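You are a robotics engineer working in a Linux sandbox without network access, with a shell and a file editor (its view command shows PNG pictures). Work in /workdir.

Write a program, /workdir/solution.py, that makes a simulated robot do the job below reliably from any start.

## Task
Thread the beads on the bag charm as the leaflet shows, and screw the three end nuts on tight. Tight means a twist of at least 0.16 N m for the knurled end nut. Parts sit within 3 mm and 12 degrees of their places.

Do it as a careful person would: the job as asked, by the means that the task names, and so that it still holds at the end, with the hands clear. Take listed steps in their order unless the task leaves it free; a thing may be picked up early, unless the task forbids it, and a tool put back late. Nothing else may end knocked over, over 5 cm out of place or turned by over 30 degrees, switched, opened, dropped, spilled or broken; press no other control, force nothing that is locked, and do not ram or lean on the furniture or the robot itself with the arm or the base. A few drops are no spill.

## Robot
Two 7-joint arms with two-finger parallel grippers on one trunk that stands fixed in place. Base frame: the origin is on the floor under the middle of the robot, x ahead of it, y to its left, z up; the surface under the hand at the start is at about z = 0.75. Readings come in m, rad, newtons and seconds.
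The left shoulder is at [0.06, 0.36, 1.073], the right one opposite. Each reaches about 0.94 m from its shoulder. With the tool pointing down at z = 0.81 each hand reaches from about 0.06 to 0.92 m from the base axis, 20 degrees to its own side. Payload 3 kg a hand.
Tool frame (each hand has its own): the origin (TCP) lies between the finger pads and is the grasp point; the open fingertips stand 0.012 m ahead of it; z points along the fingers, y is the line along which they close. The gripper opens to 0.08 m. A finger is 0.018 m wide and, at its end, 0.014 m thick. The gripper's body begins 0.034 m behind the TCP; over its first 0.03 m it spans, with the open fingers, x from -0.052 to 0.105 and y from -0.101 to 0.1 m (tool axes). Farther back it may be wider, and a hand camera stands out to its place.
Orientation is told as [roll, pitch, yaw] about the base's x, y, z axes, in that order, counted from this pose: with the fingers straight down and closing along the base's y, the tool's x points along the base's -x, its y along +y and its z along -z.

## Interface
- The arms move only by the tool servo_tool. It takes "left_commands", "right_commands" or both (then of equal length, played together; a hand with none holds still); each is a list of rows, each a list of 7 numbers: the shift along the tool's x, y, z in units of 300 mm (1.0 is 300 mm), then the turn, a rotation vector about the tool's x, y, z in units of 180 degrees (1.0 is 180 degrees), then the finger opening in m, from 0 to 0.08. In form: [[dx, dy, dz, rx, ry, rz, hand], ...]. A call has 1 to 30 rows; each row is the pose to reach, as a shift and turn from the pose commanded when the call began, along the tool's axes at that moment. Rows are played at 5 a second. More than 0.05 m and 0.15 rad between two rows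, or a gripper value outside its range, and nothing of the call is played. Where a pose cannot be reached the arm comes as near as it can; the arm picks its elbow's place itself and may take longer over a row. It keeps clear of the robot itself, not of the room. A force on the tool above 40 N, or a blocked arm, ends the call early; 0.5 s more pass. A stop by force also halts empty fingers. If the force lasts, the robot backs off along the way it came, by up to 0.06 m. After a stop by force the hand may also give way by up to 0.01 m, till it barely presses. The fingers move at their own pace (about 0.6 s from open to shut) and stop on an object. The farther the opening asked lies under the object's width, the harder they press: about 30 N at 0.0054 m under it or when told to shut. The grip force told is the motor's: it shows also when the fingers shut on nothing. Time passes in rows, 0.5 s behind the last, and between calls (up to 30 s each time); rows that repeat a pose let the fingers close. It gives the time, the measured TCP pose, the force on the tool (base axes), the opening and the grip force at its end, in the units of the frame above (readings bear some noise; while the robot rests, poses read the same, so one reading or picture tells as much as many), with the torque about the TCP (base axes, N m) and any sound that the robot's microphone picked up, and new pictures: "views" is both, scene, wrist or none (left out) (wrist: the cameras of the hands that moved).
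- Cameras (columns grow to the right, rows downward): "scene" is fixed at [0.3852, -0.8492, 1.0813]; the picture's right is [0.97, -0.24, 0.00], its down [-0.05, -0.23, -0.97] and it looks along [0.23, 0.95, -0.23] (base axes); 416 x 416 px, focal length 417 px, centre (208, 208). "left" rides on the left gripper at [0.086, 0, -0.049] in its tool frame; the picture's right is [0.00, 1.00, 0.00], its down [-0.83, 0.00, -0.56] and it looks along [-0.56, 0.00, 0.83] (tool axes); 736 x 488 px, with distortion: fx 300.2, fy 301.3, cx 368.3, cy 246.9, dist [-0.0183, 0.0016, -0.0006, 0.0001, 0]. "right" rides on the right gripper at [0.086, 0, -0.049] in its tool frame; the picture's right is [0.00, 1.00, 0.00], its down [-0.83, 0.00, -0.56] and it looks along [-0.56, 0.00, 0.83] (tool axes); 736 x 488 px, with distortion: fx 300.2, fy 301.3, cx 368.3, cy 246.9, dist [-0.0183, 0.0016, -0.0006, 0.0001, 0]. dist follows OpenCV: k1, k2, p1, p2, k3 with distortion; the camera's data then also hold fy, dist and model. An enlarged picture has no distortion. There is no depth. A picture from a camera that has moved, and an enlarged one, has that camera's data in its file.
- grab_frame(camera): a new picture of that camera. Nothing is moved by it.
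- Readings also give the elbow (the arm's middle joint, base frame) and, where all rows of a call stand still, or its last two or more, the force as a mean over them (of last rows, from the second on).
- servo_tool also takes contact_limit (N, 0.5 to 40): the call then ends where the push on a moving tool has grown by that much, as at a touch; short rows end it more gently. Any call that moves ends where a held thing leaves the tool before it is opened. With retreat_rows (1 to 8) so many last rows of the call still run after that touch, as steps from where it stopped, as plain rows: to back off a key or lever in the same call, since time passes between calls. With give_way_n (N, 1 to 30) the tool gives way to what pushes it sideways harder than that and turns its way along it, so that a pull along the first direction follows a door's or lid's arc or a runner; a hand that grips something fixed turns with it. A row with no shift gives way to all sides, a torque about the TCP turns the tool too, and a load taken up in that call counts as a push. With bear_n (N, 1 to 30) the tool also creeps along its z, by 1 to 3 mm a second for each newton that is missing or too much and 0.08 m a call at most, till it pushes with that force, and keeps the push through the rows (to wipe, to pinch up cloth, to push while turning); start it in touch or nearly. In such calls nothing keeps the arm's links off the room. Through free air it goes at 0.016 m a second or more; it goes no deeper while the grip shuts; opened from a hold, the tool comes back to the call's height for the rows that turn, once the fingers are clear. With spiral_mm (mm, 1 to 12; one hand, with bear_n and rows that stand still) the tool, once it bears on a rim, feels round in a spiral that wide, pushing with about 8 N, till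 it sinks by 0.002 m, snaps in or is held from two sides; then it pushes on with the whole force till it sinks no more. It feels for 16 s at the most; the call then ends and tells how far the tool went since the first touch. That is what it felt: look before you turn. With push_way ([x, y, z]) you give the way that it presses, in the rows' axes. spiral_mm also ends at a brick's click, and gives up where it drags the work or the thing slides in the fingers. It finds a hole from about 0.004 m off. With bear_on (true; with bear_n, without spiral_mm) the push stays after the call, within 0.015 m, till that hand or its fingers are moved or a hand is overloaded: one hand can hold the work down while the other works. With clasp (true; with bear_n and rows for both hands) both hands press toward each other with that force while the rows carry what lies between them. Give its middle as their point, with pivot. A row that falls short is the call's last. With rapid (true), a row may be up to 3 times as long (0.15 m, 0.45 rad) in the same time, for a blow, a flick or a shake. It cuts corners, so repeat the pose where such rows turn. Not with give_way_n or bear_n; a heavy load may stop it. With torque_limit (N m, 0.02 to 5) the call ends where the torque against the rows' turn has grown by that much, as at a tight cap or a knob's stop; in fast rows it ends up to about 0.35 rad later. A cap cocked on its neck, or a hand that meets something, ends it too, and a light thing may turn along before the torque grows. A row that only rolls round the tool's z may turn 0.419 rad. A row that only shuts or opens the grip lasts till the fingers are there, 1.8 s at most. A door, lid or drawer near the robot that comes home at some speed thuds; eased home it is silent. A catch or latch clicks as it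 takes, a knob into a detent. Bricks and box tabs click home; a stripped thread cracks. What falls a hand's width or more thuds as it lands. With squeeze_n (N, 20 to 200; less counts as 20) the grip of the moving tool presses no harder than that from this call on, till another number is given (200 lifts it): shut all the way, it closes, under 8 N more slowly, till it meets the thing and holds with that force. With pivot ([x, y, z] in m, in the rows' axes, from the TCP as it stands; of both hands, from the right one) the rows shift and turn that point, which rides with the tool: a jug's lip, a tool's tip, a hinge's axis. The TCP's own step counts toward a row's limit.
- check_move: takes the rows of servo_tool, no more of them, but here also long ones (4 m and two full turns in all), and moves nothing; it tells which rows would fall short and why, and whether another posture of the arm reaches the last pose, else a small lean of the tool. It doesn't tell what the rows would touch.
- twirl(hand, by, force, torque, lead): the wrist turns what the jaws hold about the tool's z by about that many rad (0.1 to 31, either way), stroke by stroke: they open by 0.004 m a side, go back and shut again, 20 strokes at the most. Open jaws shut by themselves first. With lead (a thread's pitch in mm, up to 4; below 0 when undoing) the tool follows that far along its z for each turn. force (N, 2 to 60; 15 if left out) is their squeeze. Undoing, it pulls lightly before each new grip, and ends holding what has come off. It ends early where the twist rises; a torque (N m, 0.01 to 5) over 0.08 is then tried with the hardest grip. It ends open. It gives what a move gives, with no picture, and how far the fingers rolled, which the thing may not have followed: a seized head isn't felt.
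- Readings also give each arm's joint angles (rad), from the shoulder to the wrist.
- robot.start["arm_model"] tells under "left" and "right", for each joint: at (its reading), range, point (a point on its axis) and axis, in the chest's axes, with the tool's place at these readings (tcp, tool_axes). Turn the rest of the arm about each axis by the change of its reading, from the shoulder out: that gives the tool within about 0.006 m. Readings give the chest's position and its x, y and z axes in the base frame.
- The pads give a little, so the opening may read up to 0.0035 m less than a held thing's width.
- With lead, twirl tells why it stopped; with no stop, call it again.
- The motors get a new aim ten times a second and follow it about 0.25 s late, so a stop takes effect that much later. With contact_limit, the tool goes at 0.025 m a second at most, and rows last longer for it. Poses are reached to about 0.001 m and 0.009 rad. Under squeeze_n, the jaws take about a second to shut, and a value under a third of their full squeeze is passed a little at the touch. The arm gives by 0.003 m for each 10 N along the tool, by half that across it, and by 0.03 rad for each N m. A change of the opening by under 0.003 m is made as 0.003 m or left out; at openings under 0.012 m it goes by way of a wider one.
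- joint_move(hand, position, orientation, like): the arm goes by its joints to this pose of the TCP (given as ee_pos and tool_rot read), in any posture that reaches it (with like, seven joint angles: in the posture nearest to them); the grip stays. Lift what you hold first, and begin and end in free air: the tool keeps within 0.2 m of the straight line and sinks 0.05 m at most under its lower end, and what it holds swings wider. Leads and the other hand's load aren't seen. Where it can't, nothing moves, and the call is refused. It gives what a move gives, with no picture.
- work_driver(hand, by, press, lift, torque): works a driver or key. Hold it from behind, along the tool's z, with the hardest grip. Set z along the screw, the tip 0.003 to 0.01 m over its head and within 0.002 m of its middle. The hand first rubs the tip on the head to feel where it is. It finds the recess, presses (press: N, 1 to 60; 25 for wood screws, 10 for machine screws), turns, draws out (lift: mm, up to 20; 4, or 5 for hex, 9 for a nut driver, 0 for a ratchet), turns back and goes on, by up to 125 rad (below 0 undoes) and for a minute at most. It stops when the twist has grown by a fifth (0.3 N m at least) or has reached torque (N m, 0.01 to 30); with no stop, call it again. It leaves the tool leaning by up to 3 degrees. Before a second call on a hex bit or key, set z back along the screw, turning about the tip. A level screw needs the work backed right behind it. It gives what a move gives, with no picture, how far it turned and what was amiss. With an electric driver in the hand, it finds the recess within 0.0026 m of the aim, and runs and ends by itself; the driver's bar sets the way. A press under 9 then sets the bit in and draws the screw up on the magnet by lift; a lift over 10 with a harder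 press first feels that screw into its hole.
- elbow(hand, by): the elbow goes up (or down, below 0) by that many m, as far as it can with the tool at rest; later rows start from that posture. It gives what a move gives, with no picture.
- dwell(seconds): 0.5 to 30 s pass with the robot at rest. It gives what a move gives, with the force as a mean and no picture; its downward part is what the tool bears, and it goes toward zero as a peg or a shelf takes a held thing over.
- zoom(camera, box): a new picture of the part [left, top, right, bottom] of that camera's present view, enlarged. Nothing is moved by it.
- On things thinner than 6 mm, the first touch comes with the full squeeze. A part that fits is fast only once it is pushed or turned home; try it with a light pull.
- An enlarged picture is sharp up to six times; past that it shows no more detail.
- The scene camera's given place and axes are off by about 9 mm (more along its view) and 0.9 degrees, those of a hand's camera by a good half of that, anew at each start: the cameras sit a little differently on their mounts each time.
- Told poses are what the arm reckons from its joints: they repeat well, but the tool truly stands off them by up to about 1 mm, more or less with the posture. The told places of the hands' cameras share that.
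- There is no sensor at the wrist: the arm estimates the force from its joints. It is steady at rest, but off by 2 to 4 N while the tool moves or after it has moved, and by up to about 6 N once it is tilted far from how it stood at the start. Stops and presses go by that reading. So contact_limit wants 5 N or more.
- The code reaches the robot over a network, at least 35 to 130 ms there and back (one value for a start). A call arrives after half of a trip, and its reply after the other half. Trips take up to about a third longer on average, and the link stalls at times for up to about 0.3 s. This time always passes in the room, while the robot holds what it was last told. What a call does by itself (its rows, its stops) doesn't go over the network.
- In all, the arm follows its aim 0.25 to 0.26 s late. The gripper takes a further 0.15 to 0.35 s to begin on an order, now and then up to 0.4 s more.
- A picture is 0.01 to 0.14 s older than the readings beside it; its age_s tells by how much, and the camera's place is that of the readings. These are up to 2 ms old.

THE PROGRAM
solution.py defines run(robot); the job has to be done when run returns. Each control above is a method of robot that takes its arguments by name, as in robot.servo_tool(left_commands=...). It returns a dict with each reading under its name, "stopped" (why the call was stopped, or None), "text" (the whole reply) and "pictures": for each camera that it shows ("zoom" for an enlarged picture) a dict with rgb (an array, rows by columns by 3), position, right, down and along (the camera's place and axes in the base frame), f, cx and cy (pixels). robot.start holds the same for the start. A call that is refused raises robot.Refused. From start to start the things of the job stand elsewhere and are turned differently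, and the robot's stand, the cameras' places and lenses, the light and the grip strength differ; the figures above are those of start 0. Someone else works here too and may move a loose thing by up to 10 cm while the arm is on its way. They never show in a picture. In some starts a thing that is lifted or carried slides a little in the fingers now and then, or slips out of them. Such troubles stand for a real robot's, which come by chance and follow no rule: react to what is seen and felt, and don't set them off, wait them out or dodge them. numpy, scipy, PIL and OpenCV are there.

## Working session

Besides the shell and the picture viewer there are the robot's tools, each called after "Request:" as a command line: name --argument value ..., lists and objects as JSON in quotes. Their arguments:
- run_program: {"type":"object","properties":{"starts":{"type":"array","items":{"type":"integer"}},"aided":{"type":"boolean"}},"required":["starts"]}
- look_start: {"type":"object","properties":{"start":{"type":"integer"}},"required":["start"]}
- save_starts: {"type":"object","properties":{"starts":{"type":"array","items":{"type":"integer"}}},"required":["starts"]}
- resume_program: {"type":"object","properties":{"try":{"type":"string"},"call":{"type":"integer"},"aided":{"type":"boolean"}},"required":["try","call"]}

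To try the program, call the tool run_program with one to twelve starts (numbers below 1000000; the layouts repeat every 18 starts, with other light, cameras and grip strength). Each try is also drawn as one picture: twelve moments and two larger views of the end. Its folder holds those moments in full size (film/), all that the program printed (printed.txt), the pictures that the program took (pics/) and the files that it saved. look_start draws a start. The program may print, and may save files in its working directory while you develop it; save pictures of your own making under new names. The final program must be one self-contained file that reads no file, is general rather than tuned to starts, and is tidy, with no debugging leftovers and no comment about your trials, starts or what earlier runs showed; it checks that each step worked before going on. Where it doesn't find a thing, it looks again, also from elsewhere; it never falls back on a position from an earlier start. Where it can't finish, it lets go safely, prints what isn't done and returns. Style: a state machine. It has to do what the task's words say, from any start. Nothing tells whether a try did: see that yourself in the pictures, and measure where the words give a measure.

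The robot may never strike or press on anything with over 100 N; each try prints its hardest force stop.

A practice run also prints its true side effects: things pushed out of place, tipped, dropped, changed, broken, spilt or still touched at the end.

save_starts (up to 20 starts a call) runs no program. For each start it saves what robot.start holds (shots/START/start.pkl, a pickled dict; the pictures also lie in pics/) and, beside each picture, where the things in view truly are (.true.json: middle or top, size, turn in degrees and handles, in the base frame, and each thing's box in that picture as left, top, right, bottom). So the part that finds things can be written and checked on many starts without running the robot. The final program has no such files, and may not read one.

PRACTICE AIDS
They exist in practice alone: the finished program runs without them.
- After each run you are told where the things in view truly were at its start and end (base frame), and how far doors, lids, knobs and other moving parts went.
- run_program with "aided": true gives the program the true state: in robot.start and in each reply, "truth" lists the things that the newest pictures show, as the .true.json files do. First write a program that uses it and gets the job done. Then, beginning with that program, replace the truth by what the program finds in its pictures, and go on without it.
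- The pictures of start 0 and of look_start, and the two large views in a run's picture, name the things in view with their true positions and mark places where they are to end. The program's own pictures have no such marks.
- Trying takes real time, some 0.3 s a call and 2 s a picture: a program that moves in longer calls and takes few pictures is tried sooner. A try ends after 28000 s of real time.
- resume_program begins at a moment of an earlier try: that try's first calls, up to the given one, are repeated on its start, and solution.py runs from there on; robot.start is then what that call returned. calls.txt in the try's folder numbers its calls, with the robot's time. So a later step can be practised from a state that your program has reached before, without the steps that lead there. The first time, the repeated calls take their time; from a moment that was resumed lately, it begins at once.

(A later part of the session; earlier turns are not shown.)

Request:
run_program --starts '[3006,3107,3208,3309,3410,3511,3612,3713,3814,3915,4016,4117]'

```text
start 3006: the program ran to its end; ended at 946 s after 450 calls; force stops 0; side effects: none; picture: runs/039_start3006/film.png
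truly, at the start (base frame, m): barrel bead middle [0.835, 0.161, 0.755], turned -72.0 degrees; barrel bead middle [0.752, -0.201, 0.768], turned 118.0 degrees; barrel bead middle [0.637, 0.246, 0.758], turned -179.0 degrees; barrel bead middle [0.582, -0.307, 0.768], turned 122.0 degrees; barrel bead middle [0.635, 0.041, 0.767], turned -94.0 degrees; barrel bead middle [0.65, -0.187, 0.769], turned -7.0 degrees; barrel bead middle [0.551, 0.202, 0.769], turned 172.0 degrees; barrel bead middle [0.695, -0.32, 0.767], turned -174.0 degrees; barrel bead middle [0.758, 0.096, 0.768], turned 175.0 degrees; barrel bead middle [0.544, -0.209, 0.769], turned -35.0 degrees; knurled end nut middle [0.576, 0.091, 0.769], turned 75.0 degrees; knurled end nut middle [0.521, -0.106, 0.769], turned -134.0 degrees; knurled end nut middle [0.558, -0.174, 0.769], turned 31.0 degrees; charm bar middle [0.66, -0.05, 0.817], turned -90.0 degrees; pink t-shirt middle [0.625, -0.588, 0.776], its own corners (two of the hem, then the upper outer ends) [[0.57, -0.611, 0.756], [0.596, -0.564, 0.752], [0.634, -0.621, 0.751], [0.624, -0.442, 0.757]], the middle of its top edge [0.665, -0.55, 0.752], 20% lying open; charm work board middle [0.65, -0.05, 0.779], turned -90.0 degrees
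truly, at the end (base frame, m): barrel bead middle [0.66, -0.049, 0.827], turned -85.0 degrees; barrel bead middle [0.661, -0.085, 0.827], turned 118.0 degrees; barrel bead middle [0.66, -0.049, 0.855], turned 144.0 degrees; barrel bead middle [0.66, -0.014, 0.827], turned 132.0 degrees; barrel bead middle [0.66, -0.014, 0.815], turned -110.0 degrees; barrel bead middle [0.66, -0.049, 0.84], turned -24.0 degrees; barrel bead middle [0.66, -0.014, 0.84], turned 146.0 degrees; barrel bead middle [0.66, -0.084, 0.815], turned -153.0 degrees; barrel bead middle [0.66, -0.05, 0.816], turned 156.0 degrees; barrel bead middle [0.661, -0.085, 0.84], turned -30.0 degrees; knurled end nut middle [0.66, -0.015, 0.854], turned 79.0 degrees; knurled end nut middle [0.66, -0.05, 0.869], turned 8.0 degrees; knurled end nut middle [0.66, -0.085, 0.854], turned 113.0 degrees; pink t-shirt middle [0.625, -0.588, 0.776], its own corners (two of the hem, then the upper outer ends) [[0.57, -0.611, 0.756], [0.596, -0.564, 0.752], [0.634, -0.621, 0.751], [0.624, -0.442, 0.757]], the middle of its top edge [0.665, -0.55, 0.752], 20% lying open
Setback: the fingers came down on something
All beads are threaded and the end nuts are tight.

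start 3107: the program ran to its end; ended at 894 s after 434 calls; force stops 0; side effects: none; picture: runs/039_start3107/film.png
truly, at the start (base frame, m): barrel bead middle [0.738, 0.27, 0.767], turned -34.0 degrees; barrel bead middle [0.681, -0.03, 0.768], turned 140.0 degrees; barrel bead middle [0.573, 0.216, 0.769], turned -79.0 degrees; barrel bead middle [0.813, -0.174, 0.768], turned -128.0 degrees; barrel bead middle [0.719, 0.237, 0.767], turned -65.0 degrees; barrel bead middle [0.793, -0.005, 0.769], turned -5.0 degrees; barrel bead middle [0.79, 0.336, 0.769], turned 171.0 degrees; barrel bead middle [0.683, -0.138, 0.767], turned 15.0 degrees; barrel bead middle [0.781, 0.25, 0.768], turned -126.0 degrees; barrel bead middle [0.628, -0.086, 0.769], turned -57.0 degrees; knurled end nut middle [0.584, 0.266, 0.769], turned 156.0 degrees; knurled end nut middle [0.586, 0.112, 0.769], turned -33.0 degrees; knurled end nut middle [0.582, 0.034, 0.769], turned 167.0 degrees; charm bar middle [0.71, 0.1, 0.817], turned -90.0 degrees; charm work board middle [0.7, 0.1, 0.779], turned -90.0 degrees
truly, at the end (base frame, m): barrel bead middle [0.71, 0.135, 0.815], turned -51.0 degrees; barrel bead middle [0.711, 0.1, 0.816], turned 123.0 degrees; barrel bead middle [0.71, 0.099, 0.855], turned -54.0 degrees; barrel bead middle [0.711, 0.065, 0.827], turned -125.0 degrees; barrel bead middle [0.709, 0.1, 0.827], turned 131.0 degrees; barrel bead middle [0.709, 0.099, 0.84], turned -71.0 degrees; barrel bead middle [0.709, 0.135, 0.84], turned 165.0 degrees; barrel bead middle [0.709, 0.065, 0.815], turned 25.0 degrees; barrel bead middle [0.709, 0.135, 0.827], turned -95.0 degrees; barrel bead middle [0.71, 0.064, 0.84], turned -64.0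 degrees; knurled end nut middle [0.71, 0.135, 0.854], turned 153.0 degrees; knurled end nut middle [0.71, 0.1, 0.869], turned -27.0 degrees; knurled end nut middle [0.71, 0.065, 0.854], turned 170.0 degrees; pink t-shirt middle [0.675, -0.438, 0.776], its own corners (two of the hem, then the upper outer ends) [[0.62, -0.461, 0.756], [0.645, -0.414, 0.752], [0.684, -0.472, 0.751], [0.673, -0.292, 0.757]], the middle of its top edge [0.714, -0.4, 0.752], 20% lying open
Setback: the left arm was stopped: stopped in row 4 (left hand): the held thing left the tool; the commanded pose is now the measured one
Setback: the gold part is not on the left pin
All beads are threaded and the end nuts are tight.

start 3208: the program ran to its end; ended at 930 s after 434 calls; force stops 0; side effects: none; picture: runs/039_start3208/film.png
truly, at the start (base frame, m): barrel bead middle [0.739, 0.141, 0.767], turned -161.0 degrees; barrel bead middle [0.849, -0.177, 0.758], turned -97.0 degrees; barrel bead middle [0.605, 0.158, 0.769], turned 51.0 degrees; barrel bead middle [0.655, -0.07, 0.768], turned -90.0 degrees; barrel bead middle [0.814, 0.251, 0.767], turned -149.0 degrees; barrel bead middle [0.73, -0.121, 0.769], turned 149.0 degrees; barrel bead middle [0.655, 0.075, 0.769], turned 55.0 degrees; barrel bead middle [0.698, -0.203, 0.767], turned 16.0 degrees; barrel bead middle [0.695, 0.232, 0.768], turned 28.0 degrees; barrel bead middle [0.56, -0.138, 0.757], turned -76.0 degrees; knurled end nut middle [0.642, 0.115, 0.769], turned 158.0 degrees; knurled end nut middle [0.635, 0.019, 0.769], turned 26.0 degrees; knurled end nut middle [0.628, -0.028, 0.769], turned -141.0 degrees; charm bar middle [0.71, 0.05, 0.817], turned -90.0 degrees; pink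 t-shirt middle [0.675, -0.488, 0.776], its own corners (two of the hem, then the upper outer ends) [[0.62, -0.511, 0.756], [0.646, -0.464, 0.752], [0.684, -0.521, 0.751], [0.674, -0.342, 0.757]], the middle of its top edge [0.715, -0.449, 0.752], 20% lying open; charm work board middle [0.7, 0.05, 0.779], turned -90.0 degrees
truly, at the end (base frame, m): barrel bead middle [0.709, 0.084, 0.815], turned 118.0 degrees; barrel bead middle [0.71, 0.015, 0.827], turned 26.0 degrees; barrel bead middle [0.71, 0.084, 0.84], turned 51.0 degrees; barrel bead middle [0.71, 0.05, 0.816], turned -92.0 degrees; barrel bead middle [0.71, 0.05, 0.827], turned 178.0 degrees; barrel bead middle [0.71, 0.05, 0.84], turned 153.0 degrees; barrel bead middle [0.71, 0.05, 0.855], turned 152.0 degrees; barrel bead middle [0.71, 0.015, 0.815], turned 26.0 degrees; barrel bead middle [0.709, 0.084, 0.827], turned 23.0 degrees; barrel bead middle [0.711, 0.015, 0.84], turned -18.0 degrees; knurled end nut middle [0.71, 0.085, 0.854], turned 156.0 degrees; knurled end nut middle [0.71, 0.05, 0.869], turned 130.0 degrees; knurled end nut middle [0.71, 0.015, 0.854], turned -66.0 degrees; pink t-shirt middle [0.675, -0.488, 0.776], its own corners (two of the hem, then the upper outer ends) [[0.62, -0.511, 0.756], [0.646, -0.464, 0.752], [0.684, -0.521, 0.751], [0.674, -0.342, 0.757]], the middle of its top edge [0.715, -0.449, 0.752], 20% lying open
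All beads are threaded and the end nuts are tight.

start 3309: the program ran to its end; ended at 1055 s after 516 calls; force stops 0; side effects: none; picture: runs/039_start3309/film.png
truly, at the start (base frame, m): barrel bead middle [0.851, 0.201, 0.767], turned 169.0 degrees; barrel bead middle [0.755, -0.22, 0.768], turned 93.0 degrees; barrel bead middle [0.634, 0.234, 0.769], turned -176.0 degrees; barrel bead middle [0.849, -0.249, 0.768], turned -79.0 degrees; barrel bead middle [0.889, 0.088, 0.755], turned 14.0 degrees; barrel bead middle [0.839, -0.208, 0.769], turned -54.0 degrees; barrel bead middle [0.809, 0.236, 0.769], turned 128.0 degrees; barrel bead middle [0.612, -0.21, 0.755], turned -140.0 degrees; barrel bead middle [0.745, 0.157, 0.768], turned 111.0 degrees; barrel bead middle [0.639, -0.144, 0.769], turned -33.0 degrees; knurled end nut middle [0.71, 0.047, 0.769], turned -86.0 degrees; knurled end nut middle [0.68, 0.0, 0.769], turned -90.0 degrees; knurled end nut middle [0.665, -0.082, 0.769], turned 93.0 degrees; charm bar middle [0.76, 0.0, 0.817], turned -90.0 degrees; charm work board middle [0.75, 0.0, 0.779], turned -90.0 degrees; pink t-shirt middle [0.725, -0.538, 0.776], its own corners (two of the hem, then the upper outer ends) [[0.67, -0.561, 0.756], [0.695, -0.514, 0.752], [0.734, -0.572, 0.751], [0.723, -0.392, 0.757]], the middle of its top edge [0.764, -0.5, 0.752], 20% lying open
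truly, at the end (base frame, m): barrel bead middle [0.761, 0.035, 0.815], turned -156.0 degrees; barrel bead middle [0.76, -0.034, 0.827], turned 93.0 degrees; barrel bead middle [0.759, 0.0, 0.855], turned -177.0 degrees; barrel bead middle [0.76, 0.036, 0.827], turned -92.0 degrees; barrel bead middle [0.759, 0.0, 0.827], turned 111.0 degrees; barrel bead middle [0.759, 0.0, 0.84], turned -66.0 degrees; barrel bead middle [0.759, 0.036, 0.84], turned 106.0 degrees; barrel bead middle [0.76, -0.034, 0.815], turned -94.0 degrees; barrel bead middle [0.761, 0.0, 0.816], turned 94.0 degrees; barrel bead middle [0.76, -0.035, 0.84], turned -39.0 degrees; knurled end nut middle [0.76, 0.035, 0.854], turned -118.0 degrees; knurled end nut middle [0.76, 0.0, 0.869], turned -100.0 degrees; knurled end nut middle [0.76, -0.035, 0.854], turned 159.0 degrees
Setback: the fingers came down on something
Setback: the right arm was stopped: stopped in row 5 (right hand): the held thing left the tool; the commanded pose is now the measured one
All beads are threaded and the end nuts are tight.

start 3410: the program ran to its end; ended at 976 s after 420 calls; force stops 0; side effects: none; picture: runs/039_start3410/film.png
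truly, at the start (base frame, m): barrel bead middle [0.802, 0.227, 0.767], turned -55.0 degrees; barrel bead middle [0.822, -0.083, 0.768], turned 104.0 degrees; barrel bead middle [0.663, 0.044, 0.769], turned -111.0 degrees; barrel bead middle [0.634, -0.242, 0.768], turned -121.0 degrees; barrel bead middle [0.785, 0.12, 0.767], turned 102.0 degrees; barrel bead middle [0.815, -0.196, 0.769], turned -127.0 degrees; barrel bead middle [0.624, 0.193, 0.769], turned -75.0 degrees; barrel bead middle [0.819, -0.253, 0.767], turned 17.0 degrees; barrel bead middle [0.698, 0.182, 0.768], turned -117.0 degrees; barrel bead middle [0.55, -0.152, 0.757], turned -51.0 degrees; knurled end nut middle [0.608, 0.116, 0.769], turned 121.0 degrees; knurled end nut middle [0.589, -0.04, 0.769], turned 143.0 degrees; knurled end nut middle [0.629, -0.191, 0.769], turned -157.0 degrees; charm bar middle [0.71, 0.0, 0.817], turned -90.0 degrees; charm work board middle [0.7, 0.0, 0.779], turned -90.0 degrees
truly, at the end (base frame, m): barrel bead middle [0.709, 0.0, 0.827], turned -71.0 degrees; barrel bead middle [0.709, 0.0, 0.816], turned 120.0 degrees; barrel bead middle [0.709, 0.0, 0.855], turned -169.0 degrees; barrel bead middle [0.71, -0.034, 0.827], turned -111.0 degrees; barrel bead middle [0.711, 0.035, 0.815], turned 64.0 degrees; barrel bead middle [0.709, 0.0, 0.84], turned -129.0 degrees; barrel bead middle [0.71, 0.036, 0.84], turned -72.0 degrees; barrel bead middle [0.71, -0.034, 0.815], turned 39.0 degrees; barrel bead middle [0.71, 0.036, 0.827], turned -117.0 degrees; barrel bead middle [0.71, -0.034, 0.84], turned 4.0 degrees; knurled end nut middle [0.71, 0.035, 0.854], turned -171.0 degrees; knurled end nut middle [0.71, 0.0, 0.869], turned -138.0 degrees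; knurled end nut middle [0.71, -0.035, 0.854], turned -63.0 degrees; pink t-shirt middle [0.675, -0.538, 0.776], its own corners (two of the hem, then the upper outer ends) [[0.62, -0.561, 0.756], [0.646, -0.514, 0.752], [0.684, -0.571, 0.751], [0.674, -0.392, 0.757]], the middle of its top edge [0.715, -0.499, 0.752], 20% lying open
All beads are threaded and the end nuts are tight.

start 3511: the program ran to its end; ended at 924 s after 436 calls; force stops 0; side effects: none; picture: runs/039_start3511/film.png
truly, at the start (base frame, m): barrel bead middle [0.793, 0.211, 0.767], turned 167.0 degrees; barrel bead middle [0.775, -0.043, 0.768], turned 48.0 degrees; barrel bead middle [0.667, 0.268, 0.769], turned 10.0 degrees; barrel bead middle [0.719, -0.028, 0.768], turned -177.0 degrees; barrel bead middle [0.832, 0.163, 0.767], turned 16.0 degrees; barrel bead middle [0.861, -0.072, 0.769], turned -131.0 degrees; barrel bead middle [0.703, 0.243, 0.769], turned -105.0 degrees; barrel bead middle [0.627, -0.173, 0.767], turned -83.0 degrees; barrel bead middle [0.74, 0.243, 0.768], turned 23.0 degrees; barrel bead middle [0.611, -0.028, 0.757], turned -15.0 degrees; knurled end nut middle [0.675, 0.105, 0.769], turned -90.0 degrees; knurled end nut middle [0.665, 0.068, 0.769], turned 37.0 degrees; knurled end nut middle [0.666, -0.054, 0.769], turned 104.0 degrees
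truly, at the end (base frame, m): barrel bead middle [0.76, 0.086, 0.815], turned 161.0 degrees; barrel bead middle [0.761, 0.016, 0.827], turned 32.0 degrees; barrel bead middle [0.76, 0.086, 0.84], turned -44.0 degrees; barrel bead middle [0.76, 0.05, 0.816], turned -66.0 degrees; barrel bead middle [0.759, 0.051, 0.827], turned 34.0 degrees; barrel bead middle [0.759, 0.05, 0.84], turned -118.0 degrees; barrel bead middle [0.761, 0.016, 0.84], turned -110.0 degrees; barrel bead middle [0.76, 0.016, 0.815], turned -61.0 degrees; barrel bead middle [0.76, 0.086, 0.827], turned 14.0 degrees; barrel bead middle [0.759, 0.05, 0.855], turned -67.0 degrees; knurled end nut middle [0.76, 0.085, 0.854], turned -72.0 degrees; knurled end nut middle [0.76, 0.05, 0.869], turned 20.0 degrees; knurled end nut middle [0.76, 0.015, 0.854], turned 135.0 degrees; pink t-shirt middle [0.725, -0.488, 0.776], its own corners (two of the hem, then the upper outer ends) [[0.67, -0.511, 0.756], [0.695, -0.464, 0.752], [0.734, -0.522, 0.751], [0.723, -0.342, 0.757]], the middle of its top edge [0.764, -0.45, 0.752], 20% lying open
All beads are threaded and the end nuts are tight.

start 3612: the program ran to its end; ended at 814 s after 373 calls; force stops 0; side effects: none; picture: runs/039_start3612/film.png
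truly, at the start (base frame, m): barrel bead middle [0.686, 0.104, 0.767], turned -47.0 degrees; barrel bead middle [0.654, -0.205, 0.768], turned 28.0 degrees; barrel bead middle [0.541, 0.086, 0.769], turned -98.0 degrees; barrel bead middle [0.608, -0.221, 0.768], turned 18.0 degrees; barrel bead middle [0.676, 0.151, 0.767], turned 66.0 degrees; barrel bead middle [0.757, -0.134, 0.769], turned 151.0 degrees; barrel bead middle [0.739, 0.264, 0.769], turned -27.0 degrees; barrel bead middle [0.733, -0.246, 0.767], turned 88.0 degrees; barrel bead middle [0.773, 0.216, 0.768], turned -36.0 degrees; barrel bead middle [0.537, -0.062, 0.769], turned -93.0 degrees; knurled end nut middle [0.583, 0.047, 0.769], turned 77.0 degrees; knurled end nut middle [0.58, 0.0, 0.769], turned -90.0 degrees; knurled end nut middle [0.579, -0.083, 0.769], turned 26.0 degrees; charm bar middle [0.66, 0.0, 0.817], turned -90.0 degrees; charm work board middle [0.65, 0.0, 0.779], turned -90.0 degrees
truly, at the end (base frame, m): barrel bead middle [0.66, 0.001, 0.827], turned -36.0 degrees; barrel bead middle [0.66, 0.0, 0.816], turned 17.0 degrees; barrel bead middle [0.66, 0.036, 0.84], turned -96.0 degrees; barrel bead middle [0.66, -0.035, 0.827], turned 22.0 degrees; barrel bead middle [0.66, 0.036, 0.815], turned 61.0 degrees; barrel bead middle [0.66, 0.0, 0.84], turned 145.0 degrees; barrel bead middle [0.66, 0.001, 0.855], turned -52.0 degrees; barrel bead middle [0.66, -0.034, 0.815], turned 93.0 degrees; barrel bead middle [0.66, 0.036, 0.827], turned -90.0 degrees; barrel bead middle [0.66, -0.034, 0.84], turned -108.0 degrees; knurled end nut middle [0.66, 0.035, 0.854], turned 63.0 degrees; knurled end nut middle [0.66, 0.0, 0.869], turned 23.0 degrees; knurled end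 nut middle [0.66, -0.035, 0.854], turned 104.0 degrees; pink t-shirt middle [0.625, -0.538, 0.776], its own corners (two of the hem, then the upper outer ends) [[0.57, -0.561, 0.756], [0.595, -0.514, 0.752], [0.634, -0.572, 0.751], [0.623, -0.392, 0.757]], the middle of its top edge [0.664, -0.5, 0.752], 20% lying open
All beads are threaded and the end nuts are tight.

start 3713: the program ran to its end; ended at 937 s after 450 calls; force stops 0; side effects: none; picture: runs/039_start3713/film.png
truly, at the start (base frame, m): barrel bead middle [0.814, 0.138, 0.767], turned 2.0 degrees; barrel bead middle [0.78, -0.094, 0.768], turned -104.0 degrees; barrel bead middle [0.651, 0.308, 0.769], turned -64.0 degrees; barrel bead middle [0.672, -0.197, 0.768], turned -1.0 degrees; barrel bead middle [0.77, 0.242, 0.767], turned 136.0 degrees; barrel bead middle [0.782, -0.138, 0.769], turned -83.0 degrees; barrel bead middle [0.721, 0.319, 0.769], turned -66.0 degrees; barrel bead middle [0.714, -0.213, 0.767], turned -41.0 degrees; barrel bead middle [0.893, 0.152, 0.756], turned -93.0 degrees; barrel bead middle [0.635, -0.075, 0.769], turned -47.0 degrees; knurled end nut middle [0.679, 0.178, 0.769], turned -40.0 degrees; knurled end nut middle [0.68, 0.05, 0.769], turned -90.0 degrees; knurled end nut middle [0.666, -0.124, 0.769], turned -168.0 degrees; charm bar middle [0.76, 0.05, 0.817], turned -90.0 degrees; charm work board middle [0.75, 0.05, 0.779], turned -90.0 degrees
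truly, at the end (base frame, m): barrel bead middle [0.761, 0.05, 0.827], turned -45.0 degrees; barrel bead middle [0.761, 0.049, 0.816], turned -35.0 degrees; barrel bead middle [0.761, 0.05, 0.855], turned -61.0 degrees; barrel bead middle [0.76, 0.015, 0.827], turned 2.0 degrees; barrel bead middle [0.76, 0.084, 0.815], turned 136.0 degrees; barrel bead middle [0.761, 0.05, 0.84], turned -6.0 degrees; barrel bead middle [0.76, 0.084, 0.84], turned -81.0 degrees; barrel bead middle [0.761, 0.015, 0.815], turned -37.0 degrees; barrel bead middle [0.76, 0.084, 0.827], turned -146.0 degrees; barrel bead middle [0.76, 0.015, 0.84], turned -58.0 degrees; knurled end nut middle [0.76, 0.085, 0.854], turned -48.0 degrees; knurled end nut middle [0.76, 0.05, 0.869], turned -125.0 degrees; knurled end nut middle [0.76, 0.015, 0.854], turned -83.0 degrees; pink t-shirt middle [0.725, -0.488, 0.776], its own corners (two of the hem, then the upper outer ends) [[0.67, -0.511, 0.756], [0.695, -0.464, 0.752], [0.734, -0.522, 0.751], [0.723, -0.342, 0.757]], the middle of its top edge [0.764, -0.45, 0.752], 20% lying open
All beads are threaded and the end nuts are tight.

start 3814: the program ran to its end; ended at 798 s after 389 calls; force stops 0; side effects: none; picture: runs/039_start3814/film.png
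truly, at the start (base frame, m): barrel bead middle [0.797, 0.21, 0.767], turned 100.0 degrees; barrel bead middle [0.685, -0.108, 0.768], turned 19.0 degrees; barrel bead middle [0.787, 0.395, 0.757], turned 81.0 degrees; barrel bead middle [0.669, -0.051, 0.768], turned -137.0 degrees; barrel bead middle [0.812, 0.266, 0.767], turned 57.0 degrees; barrel bead middle [0.809, -0.013, 0.769], turned -96.0 degrees; barrel bead middle [0.665, 0.283, 0.769], turned -176.0 degrees; barrel bead middle [0.712, -0.169, 0.767], turned -155.0 degrees; barrel bead middle [0.679, 0.316, 0.768], turned -102.0 degrees; barrel bead middle [0.583, -0.032, 0.769], turned -83.0 degrees; knurled end nut middle [0.624, 0.212, 0.769], turned -67.0 degrees; knurled end nut middle [0.611, 0.127, 0.769], turned -58.0 degrees; knurled end nut middle [0.618, -0.003, 0.769], turned 102.0 degrees; charm bar middle [0.71, 0.1, 0.817], turned -90.0 degrees; charm work board middle [0.7, 0.1, 0.779], turned -90.0 degrees; pink t-shirt middle [0.675, -0.438, 0.776], its own corners (two of the hem, then the upper outer ends) [[0.62, -0.461, 0.756], [0.646, -0.414, 0.752], [0.684, -0.471, 0.751], [0.674, -0.292, 0.757]], the middle of its top edge [0.715, -0.399, 0.752], 20% lying open
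truly, at the end (base frame, m): barrel bead middle [0.711, 0.135, 0.815], turned 53.0 degrees; barrel bead middle [0.71, 0.065, 0.827], turned 23.0 degrees; barrel bead middle [0.711, 0.136, 0.84], turned -53.0 degrees; barrel bead middle [0.709, 0.101, 0.816], turned -129.0 degrees; barrel bead middle [0.71, 0.101, 0.827], turned -5.0 degrees; barrel bead middle [0.71, 0.101, 0.84], turned -93.0 degrees; barrel bead middle [0.71, 0.065, 0.84], turned 159.0 degrees; barrel bead middle [0.711, 0.065, 0.815], turned -154.0 degrees; barrel bead middle [0.71, 0.136, 0.827], turned -90.0 degrees; barrel bead middle [0.71, 0.101, 0.855], turned -82.0 degrees; knurled end nut middle [0.71, 0.135, 0.854], turned -78.0 degrees; knurled end nut middle [0.71, 0.1, 0.869], turned -76.0 degrees; knurled end nut middle [0.71, 0.065, 0.854], turned 174.0 degrees; pink t-shirt middle [0.675, -0.438, 0.776], its own corners (two of the hem, then the upper outer ends) [[0.62, -0.461, 0.756], [0.646, -0.414, 0.752], [0.684, -0.471, 0.751], [0.674, -0.292, 0.757]], the middle of its top edge [0.715, -0.399, 0.752], 20% lying open
All beads are threaded and the end nuts are tight.

start 3915: the program ran to its end; ended at 1012 s after 488 calls; force stops 0; side effects: none; picture: runs/039_start3915/film.png
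truly, at the start (base frame, m): barrel bead middle [0.793, 0.246, 0.767], turned 6.0 degrees; barrel bead middle [0.871, -0.127, 0.768], turned 84.0 degrees; barrel bead middle [0.705, 0.377, 0.769], turned 114.0 degrees; barrel bead middle [0.734, -0.19, 0.756], turned 147.0 degrees; barrel bead middle [0.869, 0.316, 0.767], turned -23.0 degrees; barrel bead middle [0.87, -0.084, 0.769], turned -26.0 degrees; barrel bead middle [0.69, 0.325, 0.769], turned -173.0 degrees; barrel bead middle [0.711, -0.035, 0.767], turned 176.0 degrees; barrel bead middle [0.831, 0.308, 0.768], turned -131.0 degrees; barrel bead middle [0.599, -0.019, 0.758], turned 77.0 degrees; knurled end nut middle [0.658, 0.201, 0.769], turned -108.0 degrees; knurled end nut middle [0.68, 0.1, 0.769], turned -90.0 degrees; knurled end nut middle [0.675, 0.045, 0.769], turned -90.0 degrees; charm bar middle [0.76, 0.1, 0.817], turned -90.0 degrees
truly, at the end (base frame, m): barrel bead middle [0.76, 0.135, 0.815], turned 10.0 degrees; barrel bead middle [0.76, 0.066, 0.827], turned 71.0 degrees; barrel bead middle [0.76, 0.135, 0.84], turned 77.0 degrees; barrel bead middle [0.761, 0.135, 0.827], turned 152.0 degrees; barrel bead middle [0.76, 0.101, 0.827], turned -51.0 degrees; barrel bead middle [0.761, 0.101, 0.84], turned -55.0 degrees; barrel bead middle [0.76, 0.065, 0.84], turned 142.0 degrees; barrel bead middle [0.76, 0.066, 0.815], turned 179.0 degrees; barrel bead middle [0.761, 0.101, 0.816], turned -161.0 degrees; barrel bead middle [0.761, 0.101, 0.855], turned -7.0 degrees; knurled end nut middle [0.76, 0.136, 0.854], turned -110.0 degrees; knurled end nut middle [0.76, 0.101, 0.869], turned -117.0 degrees; knurled end nut middle [0.76, 0.066, 0.854], turned -130.0 degrees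; pink t-shirt middle [0.725, -0.438, 0.776], its own corners (two of the hem, then the upper outer ends) [[0.67, -0.461, 0.756], [0.696, -0.414, 0.752], [0.734, -0.471, 0.751], [0.724, -0.292, 0.757]], the middle of its top edge [0.765, -0.399, 0.752], 20% lying open
Setback: the fingers did not close on the nut part
All beads are threaded and the end nuts are tight.

start 4016: the program ran to its end; ended at 843 s after 405 calls; force stops 0; side effects: none; picture: runs/039_start4016/film.png
truly, at the start (base frame, m): barrel bead middle [0.713, 0.312, 0.767], turned 108.0 degrees; barrel bead middle [0.794, -0.129, 0.756], turned 90.0 degrees; barrel bead middle [0.608, 0.371, 0.769], turned -173.0 degrees; barrel bead middle [0.542, -0.151, 0.768], turned -167.0 degrees; barrel bead middle [0.795, 0.271, 0.755], turned 142.0 degrees; barrel bead middle [0.737, -0.052, 0.769], turned -147.0 degrees; barrel bead middle [0.748, 0.337, 0.769], turned 9.0 degrees; barrel bead middle [0.642, -0.135, 0.767], turned -78.0 degrees; barrel bead middle [0.661, 0.228, 0.768], turned 107.0 degrees; barrel bead middle [0.533, -0.092, 0.769], turned -170.0 degrees; knurled end nut middle [0.57, 0.261, 0.769], turned 61.0 degrees; knurled end nut middle [0.561, 0.071, 0.769], turned 6.0 degrees; knurled end nut middle [0.592, 0.01, 0.769], turned 167.0 degrees; charm bar middle [0.66, 0.1, 0.817], turned -90.0 degrees; charm work board middle [0.65, 0.1, 0.779], turned -90.0 degrees; pink t-shirt middle [0.625, -0.438, 0.776], its own corners (two of the hem, then the upper outer ends) [[0.57, -0.461, 0.756], [0.595, -0.414, 0.752], [0.634, -0.472, 0.751], [0.623, -0.292, 0.757]], the middle of its top edge [0.664, -0.4, 0.752], 20% lying open
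truly, at the end (base frame, m): barrel bead middle [0.66, 0.134, 0.815], turned 40.0 degrees; barrel bead middle [0.66, 0.135, 0.827], turned 118.0 degrees; barrel bead middle [0.66, 0.135, 0.84], turned 157.0 degrees; barrel bead middle [0.66, 0.065, 0.827], turned -142.0 degrees; barrel bead middle [0.661, 0.1, 0.827], turned 88.0 degrees; barrel bead middle [0.659, 0.099, 0.84], turned -162.0 degrees; barrel bead middle [0.66, 0.065, 0.84], turned -4.0 degrees; barrel bead middle [0.66, 0.066, 0.815], turned -73.0 degrees; barrel bead middle [0.66, 0.101, 0.816], turned 98.0 degrees; barrel bead middle [0.659, 0.099, 0.855], turned -143.0 degrees; knurled end nut middle [0.66, 0.135, 0.854], turned 53.0 degrees; knurled end nut middle [0.66, 0.1, 0.869], turned 100.0 degrees; knurled end nut middle [0.66, 0.065, 0.854], turned -124.0 degrees; pink t-shirt middle [0.625, -0.438, 0.776], its own corners (two of the hem, then the upper outer ends) [[0.57, -0.461, 0.756], [0.595, -0.414, 0.752], [0.634, -0.472, 0.751], [0.623, -0.292, 0.757]], the middle of its top edge [0.664, -0.4, 0.752], 20% lying open; charm bar middle [0.66, 0.1, 0.817], turned -90.0 degrees; shipping label middle [0.655, -0.66, 0.825], turned -90.0 degrees
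All beads are threaded and the end nuts are tight.

start 4117: the program ran to its end; ended at 1044 s after 428 calls; force stops 0; side effects: none; picture: runs/039_start4117/film.png
truly, at the start (base frame, m): barrel bead middle [0.715, 0.228, 0.767], turned 95.0 degrees; barrel bead middle [0.777, -0.097, 0.768], turned 163.0 degrees; barrel bead middle [0.535, 0.228, 0.769], turned -164.0 degrees; barrel bead middle [0.6, -0.181, 0.768], turned -3.0 degrees; barrel bead middle [0.662, 0.17, 0.767], turned 113.0 degrees; barrel bead middle [0.643, -0.074, 0.769], turned 162.0 degrees; barrel bead middle [0.718, 0.346, 0.758], turned -178.0 degrees; barrel bead middle [0.682, -0.19, 0.767], turned -149.0 degrees; barrel bead middle [0.665, 0.218, 0.768], turned 180.0 degrees; barrel bead middle [0.554, -0.062, 0.769], turned 140.0 degrees; knurled end nut middle [0.556, 0.194, 0.769], turned 150.0 degrees; knurled end nut middle [0.576, 0.082, 0.769], turned 141.0 degrees; knurled end nut middle [0.566, -0.121, 0.769], turned 105.0 degrees; charm bar middle [0.66, 0.05, 0.817], turned -90.0 degrees; pink t-shirt middle [0.625, -0.488, 0.776], its own corners (two of the hem, then the upper outer ends) [[0.57, -0.511, 0.756], [0.596, -0.464, 0.752], [0.634, -0.521, 0.751], [0.624, -0.342, 0.757]], the middle of its top edge [0.665, -0.45, 0.752], 20% lying open; charm work board middle [0.65, 0.05, 0.779], turned -90.0 degrees
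truly, at the end (base frame, m): barrel bead middle [0.66, 0.051, 0.827], turned 84.0 degrees; barrel bead middle [0.661, 0.086, 0.827], turned -162.0 degrees; barrel bead middle [0.661, 0.086, 0.84], turned -179.0 degrees; barrel bead middle [0.661, 0.016, 0.827], turned -17.0 degrees; barrel bead middle [0.661, 0.086, 0.815], turned 101.0 degrees; barrel bead middle [0.66, 0.051, 0.84], turned 141.0 degrees; barrel bead middle [0.66, 0.051, 0.855], turned 38.0 degrees; barrel bead middle [0.66, 0.017, 0.815], turned -128.0 degrees; barrel bead middle [0.659, 0.051, 0.816], turned 165.0 degrees; barrel bead middle [0.66, 0.016, 0.84], turned 146.0 degrees; knurled end nut middle [0.66, 0.086, 0.854], turned 153.0 degrees; knurled end nut middle [0.66, 0.051, 0.869], turned 145.0 degrees; knurled end nut middle [0.66, 0.016, 0.854], turned 126.0 degrees; pink t-shirt middle [0.625, -0.488, 0.776], its own corners (two of the hem, then the upper outer ends) [[0.57, -0.511, 0.756], [0.596, -0.464, 0.752], [0.634, -0.521, 0.751], [0.624, -0.342, 0.757]], the middle of its top edge [0.665, -0.45, 0.752], 20% lying open
All beads are threaded and the end nuts are tight.
```

```bash
cd /workdir; cmp solution.py dev/sol.py && echo same; cat dev/t_end.py; python3 dev/t_end.py 039
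```

```text
same
import sys,glob,cv2,numpy as np
tiles=[]
for d in sorted(glob.glob(f'runs/{sys.argv[1]}_start*')):
    calls=[l.split() for l in open(d+'/calls.txt')]
    groups=[];last=-99;zoomed=True
    for c in calls:
        if c[-1]=='twirl':
            if zoomed: groups.append([])
            groups[-1].append(round(float(c[1])-prev,1)); zoomed=False
        if c[-1]=='zoom': zoomed=True
        prev=float(c[1])
    print(d[-3:],groups)
    f=sorted(glob.glob(d+'/pics/*_zoom.png'),key=lambda f:int(f.split('/')[-1].split('_')[0]))[-1]
    im=cv2.resize(cv2.imread(f),(400,265),interpolation=cv2.INTER_AREA); cv2.putText(im,d[-3:],(4,20),0,0.7,(0,255,255),2); tiles.append(im)
tiles+=[tiles[0]*0]*(-len(tiles)%4)
cv2.imwrite('dev/v1.png',np.vstack([np.hstack(tiles[i:i+4]) for i in range(0,len(tiles),4)]))
006 [[16.5], [13.8], [13.3]]
107 [[13.6], [12.5], [12.5]]
208 [[16.4], [16.6], [13.0]]
309 [[16.5], [8.4, 12.3, 16.4, 14.9], [13.8]]
410 [[8.5, 12.6, 16.4], [16.7, 12.5, 15.3], [15.9, 13.2, 17.0, 13.0]]
511 [[17.8, 13.3, 13.0], [12.4], [14.5]]
612 [[12.5], [14.9], [16.5]]
713 [[12.5], [13.8], [12.5]]
814 [[13.5], [12.4], [12.4]]
915 [[12.6], [12.7], [12.1]]
016 [[12.6], [12.6], [12.6]]
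117 [[16.2, 13.9, 13.9], [16.6, 12.6, 7.9, 16.5, 12.5], [16.3, 12.6, 16.4, 16.4, 16.4, 13.0]]
```

View /workdir/runs/039_start3107/film.png

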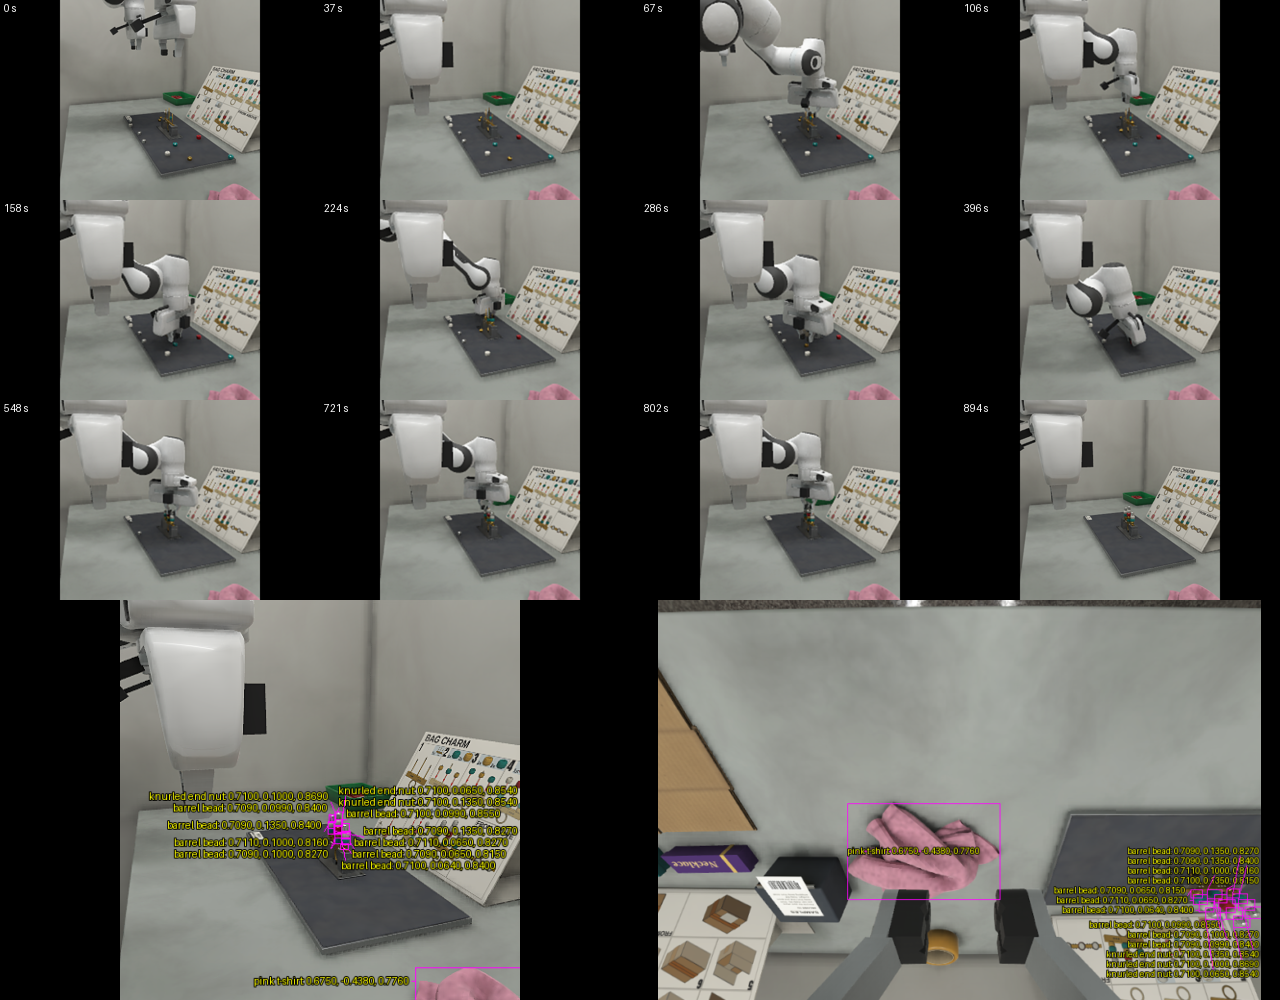

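```bash
cd /workdir; cmp solution.py dev/sol.py && echo same; wc -l solution.py; ls runs | tail -15
```

```text
same
1390 solution.py
038_start213
038_start214
038_start215
039_start3006
039_start3107
039_start3208
039_start3309
039_start3410
039_start3511
039_start3612
039_start3713
039_start3814
039_start3915
039_start4016
039_start4117
```

View /workdir/dev/v1.png

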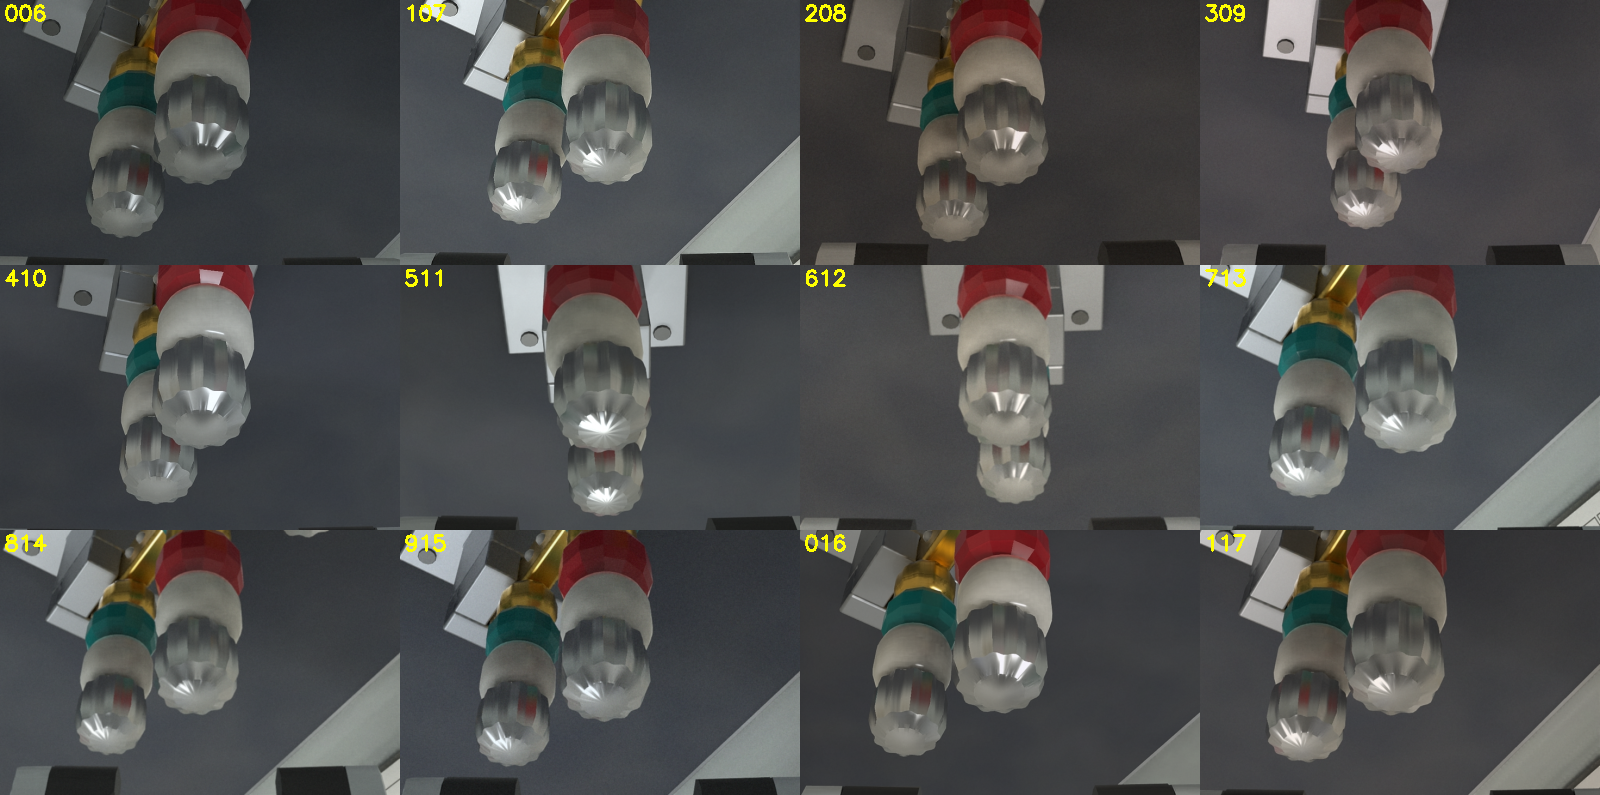

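```bash
cd /workdir; for d in runs/039_start*; do echo "=== $d"; cat $d/printed.txt | head -30; grep -c twirl $d/calls.txt; done
```

```text
=== runs/039_start3006
Setback: the fingers came down on something
All beads are threaded and the end nuts are tight.
3
=== runs/039_start3107
Setback: the left arm was stopped: stopped in row 4 (left hand): the held thing left the tool; the commanded pose is now the measured one
Setback: the gold part is not on the left pin
All beads are threaded and the end nuts are tight.
3
=== runs/039_start3208
All beads are threaded and the end nuts are tight.
3
=== runs/039_start3309
Setback: the fingers came down on something
Setback: the right arm was stopped: stopped in row 5 (right hand): the held thing left the tool; the commanded pose is now the measured one
All beads are threaded and the end nuts are tight.
6
=== runs/039_start3410
All beads are threaded and the end nuts are tight.
10
=== runs/039_start3511
All beads are threaded and the end nuts are tight.
5
=== runs/039_start3612
All beads are threaded and the end nuts are tight.
3
=== runs/039_start3713
All beads are threaded and the end nuts are tight.
3
=== runs/039_start3814
All beads are threaded and the end nuts are tight.
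3
=== runs/039_start3915
Setback: the fingers did not close on the nut part
All beads are threaded and the end nuts are tight.
3
=== runs/039_start4016
All beads are threaded and the end nuts are tight.
3
=== runs/039_start4117
All beads are threaded and the end nuts are tight.
14
```

```bash
cd /workdir; grep -n -i "torque\|twirl\|TIGHT" solution.py | head -50; echo; grep -n twirl runs/039_start4117/calls.txt | cut -c1-260; echo; grep -n "open(\|pickle\|imwrite\|truth\|np.load\|np.save" solution.py
```

```text
1:"""Thread the beads on the bag charm as its leaflet shows and screw the three end nuts on tight.
37:# Torques (N m): the one aimed at, one that shows the nut to be on its seat, and those for fingers that slip early.
38:FULL_TORQUE, SEAT_TORQUE = 0.2, 0.08
39:LESSER_TORQUES = (0.19, 0.18, 0.17, 0.165) + (0.16,) * 8
698:    def tighten(self, torque):
699:        """Turn what is between the fingers a little. Tells whether it resisted with that torque."""
700:        self.reading = self.robot.twirl(hand=self.name, by=1.2, force=60, torque=torque)
703:        return 'torque asked for' in (self.reading['stopped'] or '')
909:    # In a tight spot the fingers may stand off centre or higher; a standing part's straight side still gives a hold.
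991:    MOST_SETBACKS, MOST_SEARCHES, MOST_GRASPS, MOST_TIGHTENINGS = 10, 8, 14, 8
1011:        self.setbacks = self.searches = self.grasps = self.strokes = self.tightenings = 0
1012:        self.tip, self.tight = None, False
1290:        return self.tighten
1292:    def nut_resists(self, torque):
1293:        """Take a new hold of the nut and turn it on. Tells whether the twist rose to that torque."""
1298:        return arm.tighten(torque)
1300:    def tighten(self):
1301:        self.tightenings += 1
1302:        if self.tightenings <= self.MOST_TIGHTENINGS:
1303:            self.tight = self.nut_resists(FULL_TORQUE)
1304:            if not self.tight and not self.nut_resists(SEAT_TORQUE):
1307:            self.tight = self.tight or any(self.nut_resists(torque) for torque in LESSER_TORQUES)
1308:            if self.tight:
1310:        print(f'The nut on the {PIN_NAMES[self.step.pin]} pin is not felt to come tight.')
1333:        return self.tighten if kind == 'nut' and not (self.tight and home) else self.advance
1369:        print('Not done: ' + ', '.join(undone) if undone else 'All beads are threaded and the end nuts are tight.')

302:302 560.6 s twirl
305:305 579.2 s twirl
308:308 596.5 s twirl
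353:353 740.3 s twirl
356:356 756.4 s twirl
359:359 767.1 s twirl
362:362 788.0 s twirl
365:365 804.1 s twirl
410:410 947.7 s twirl
413:413 963.7 s twirl
416:416 982.9 s twirl
419:419 1002.7 s twirl
422:422 1022.5 s twirl
425:425 1039.3 s twirl
```

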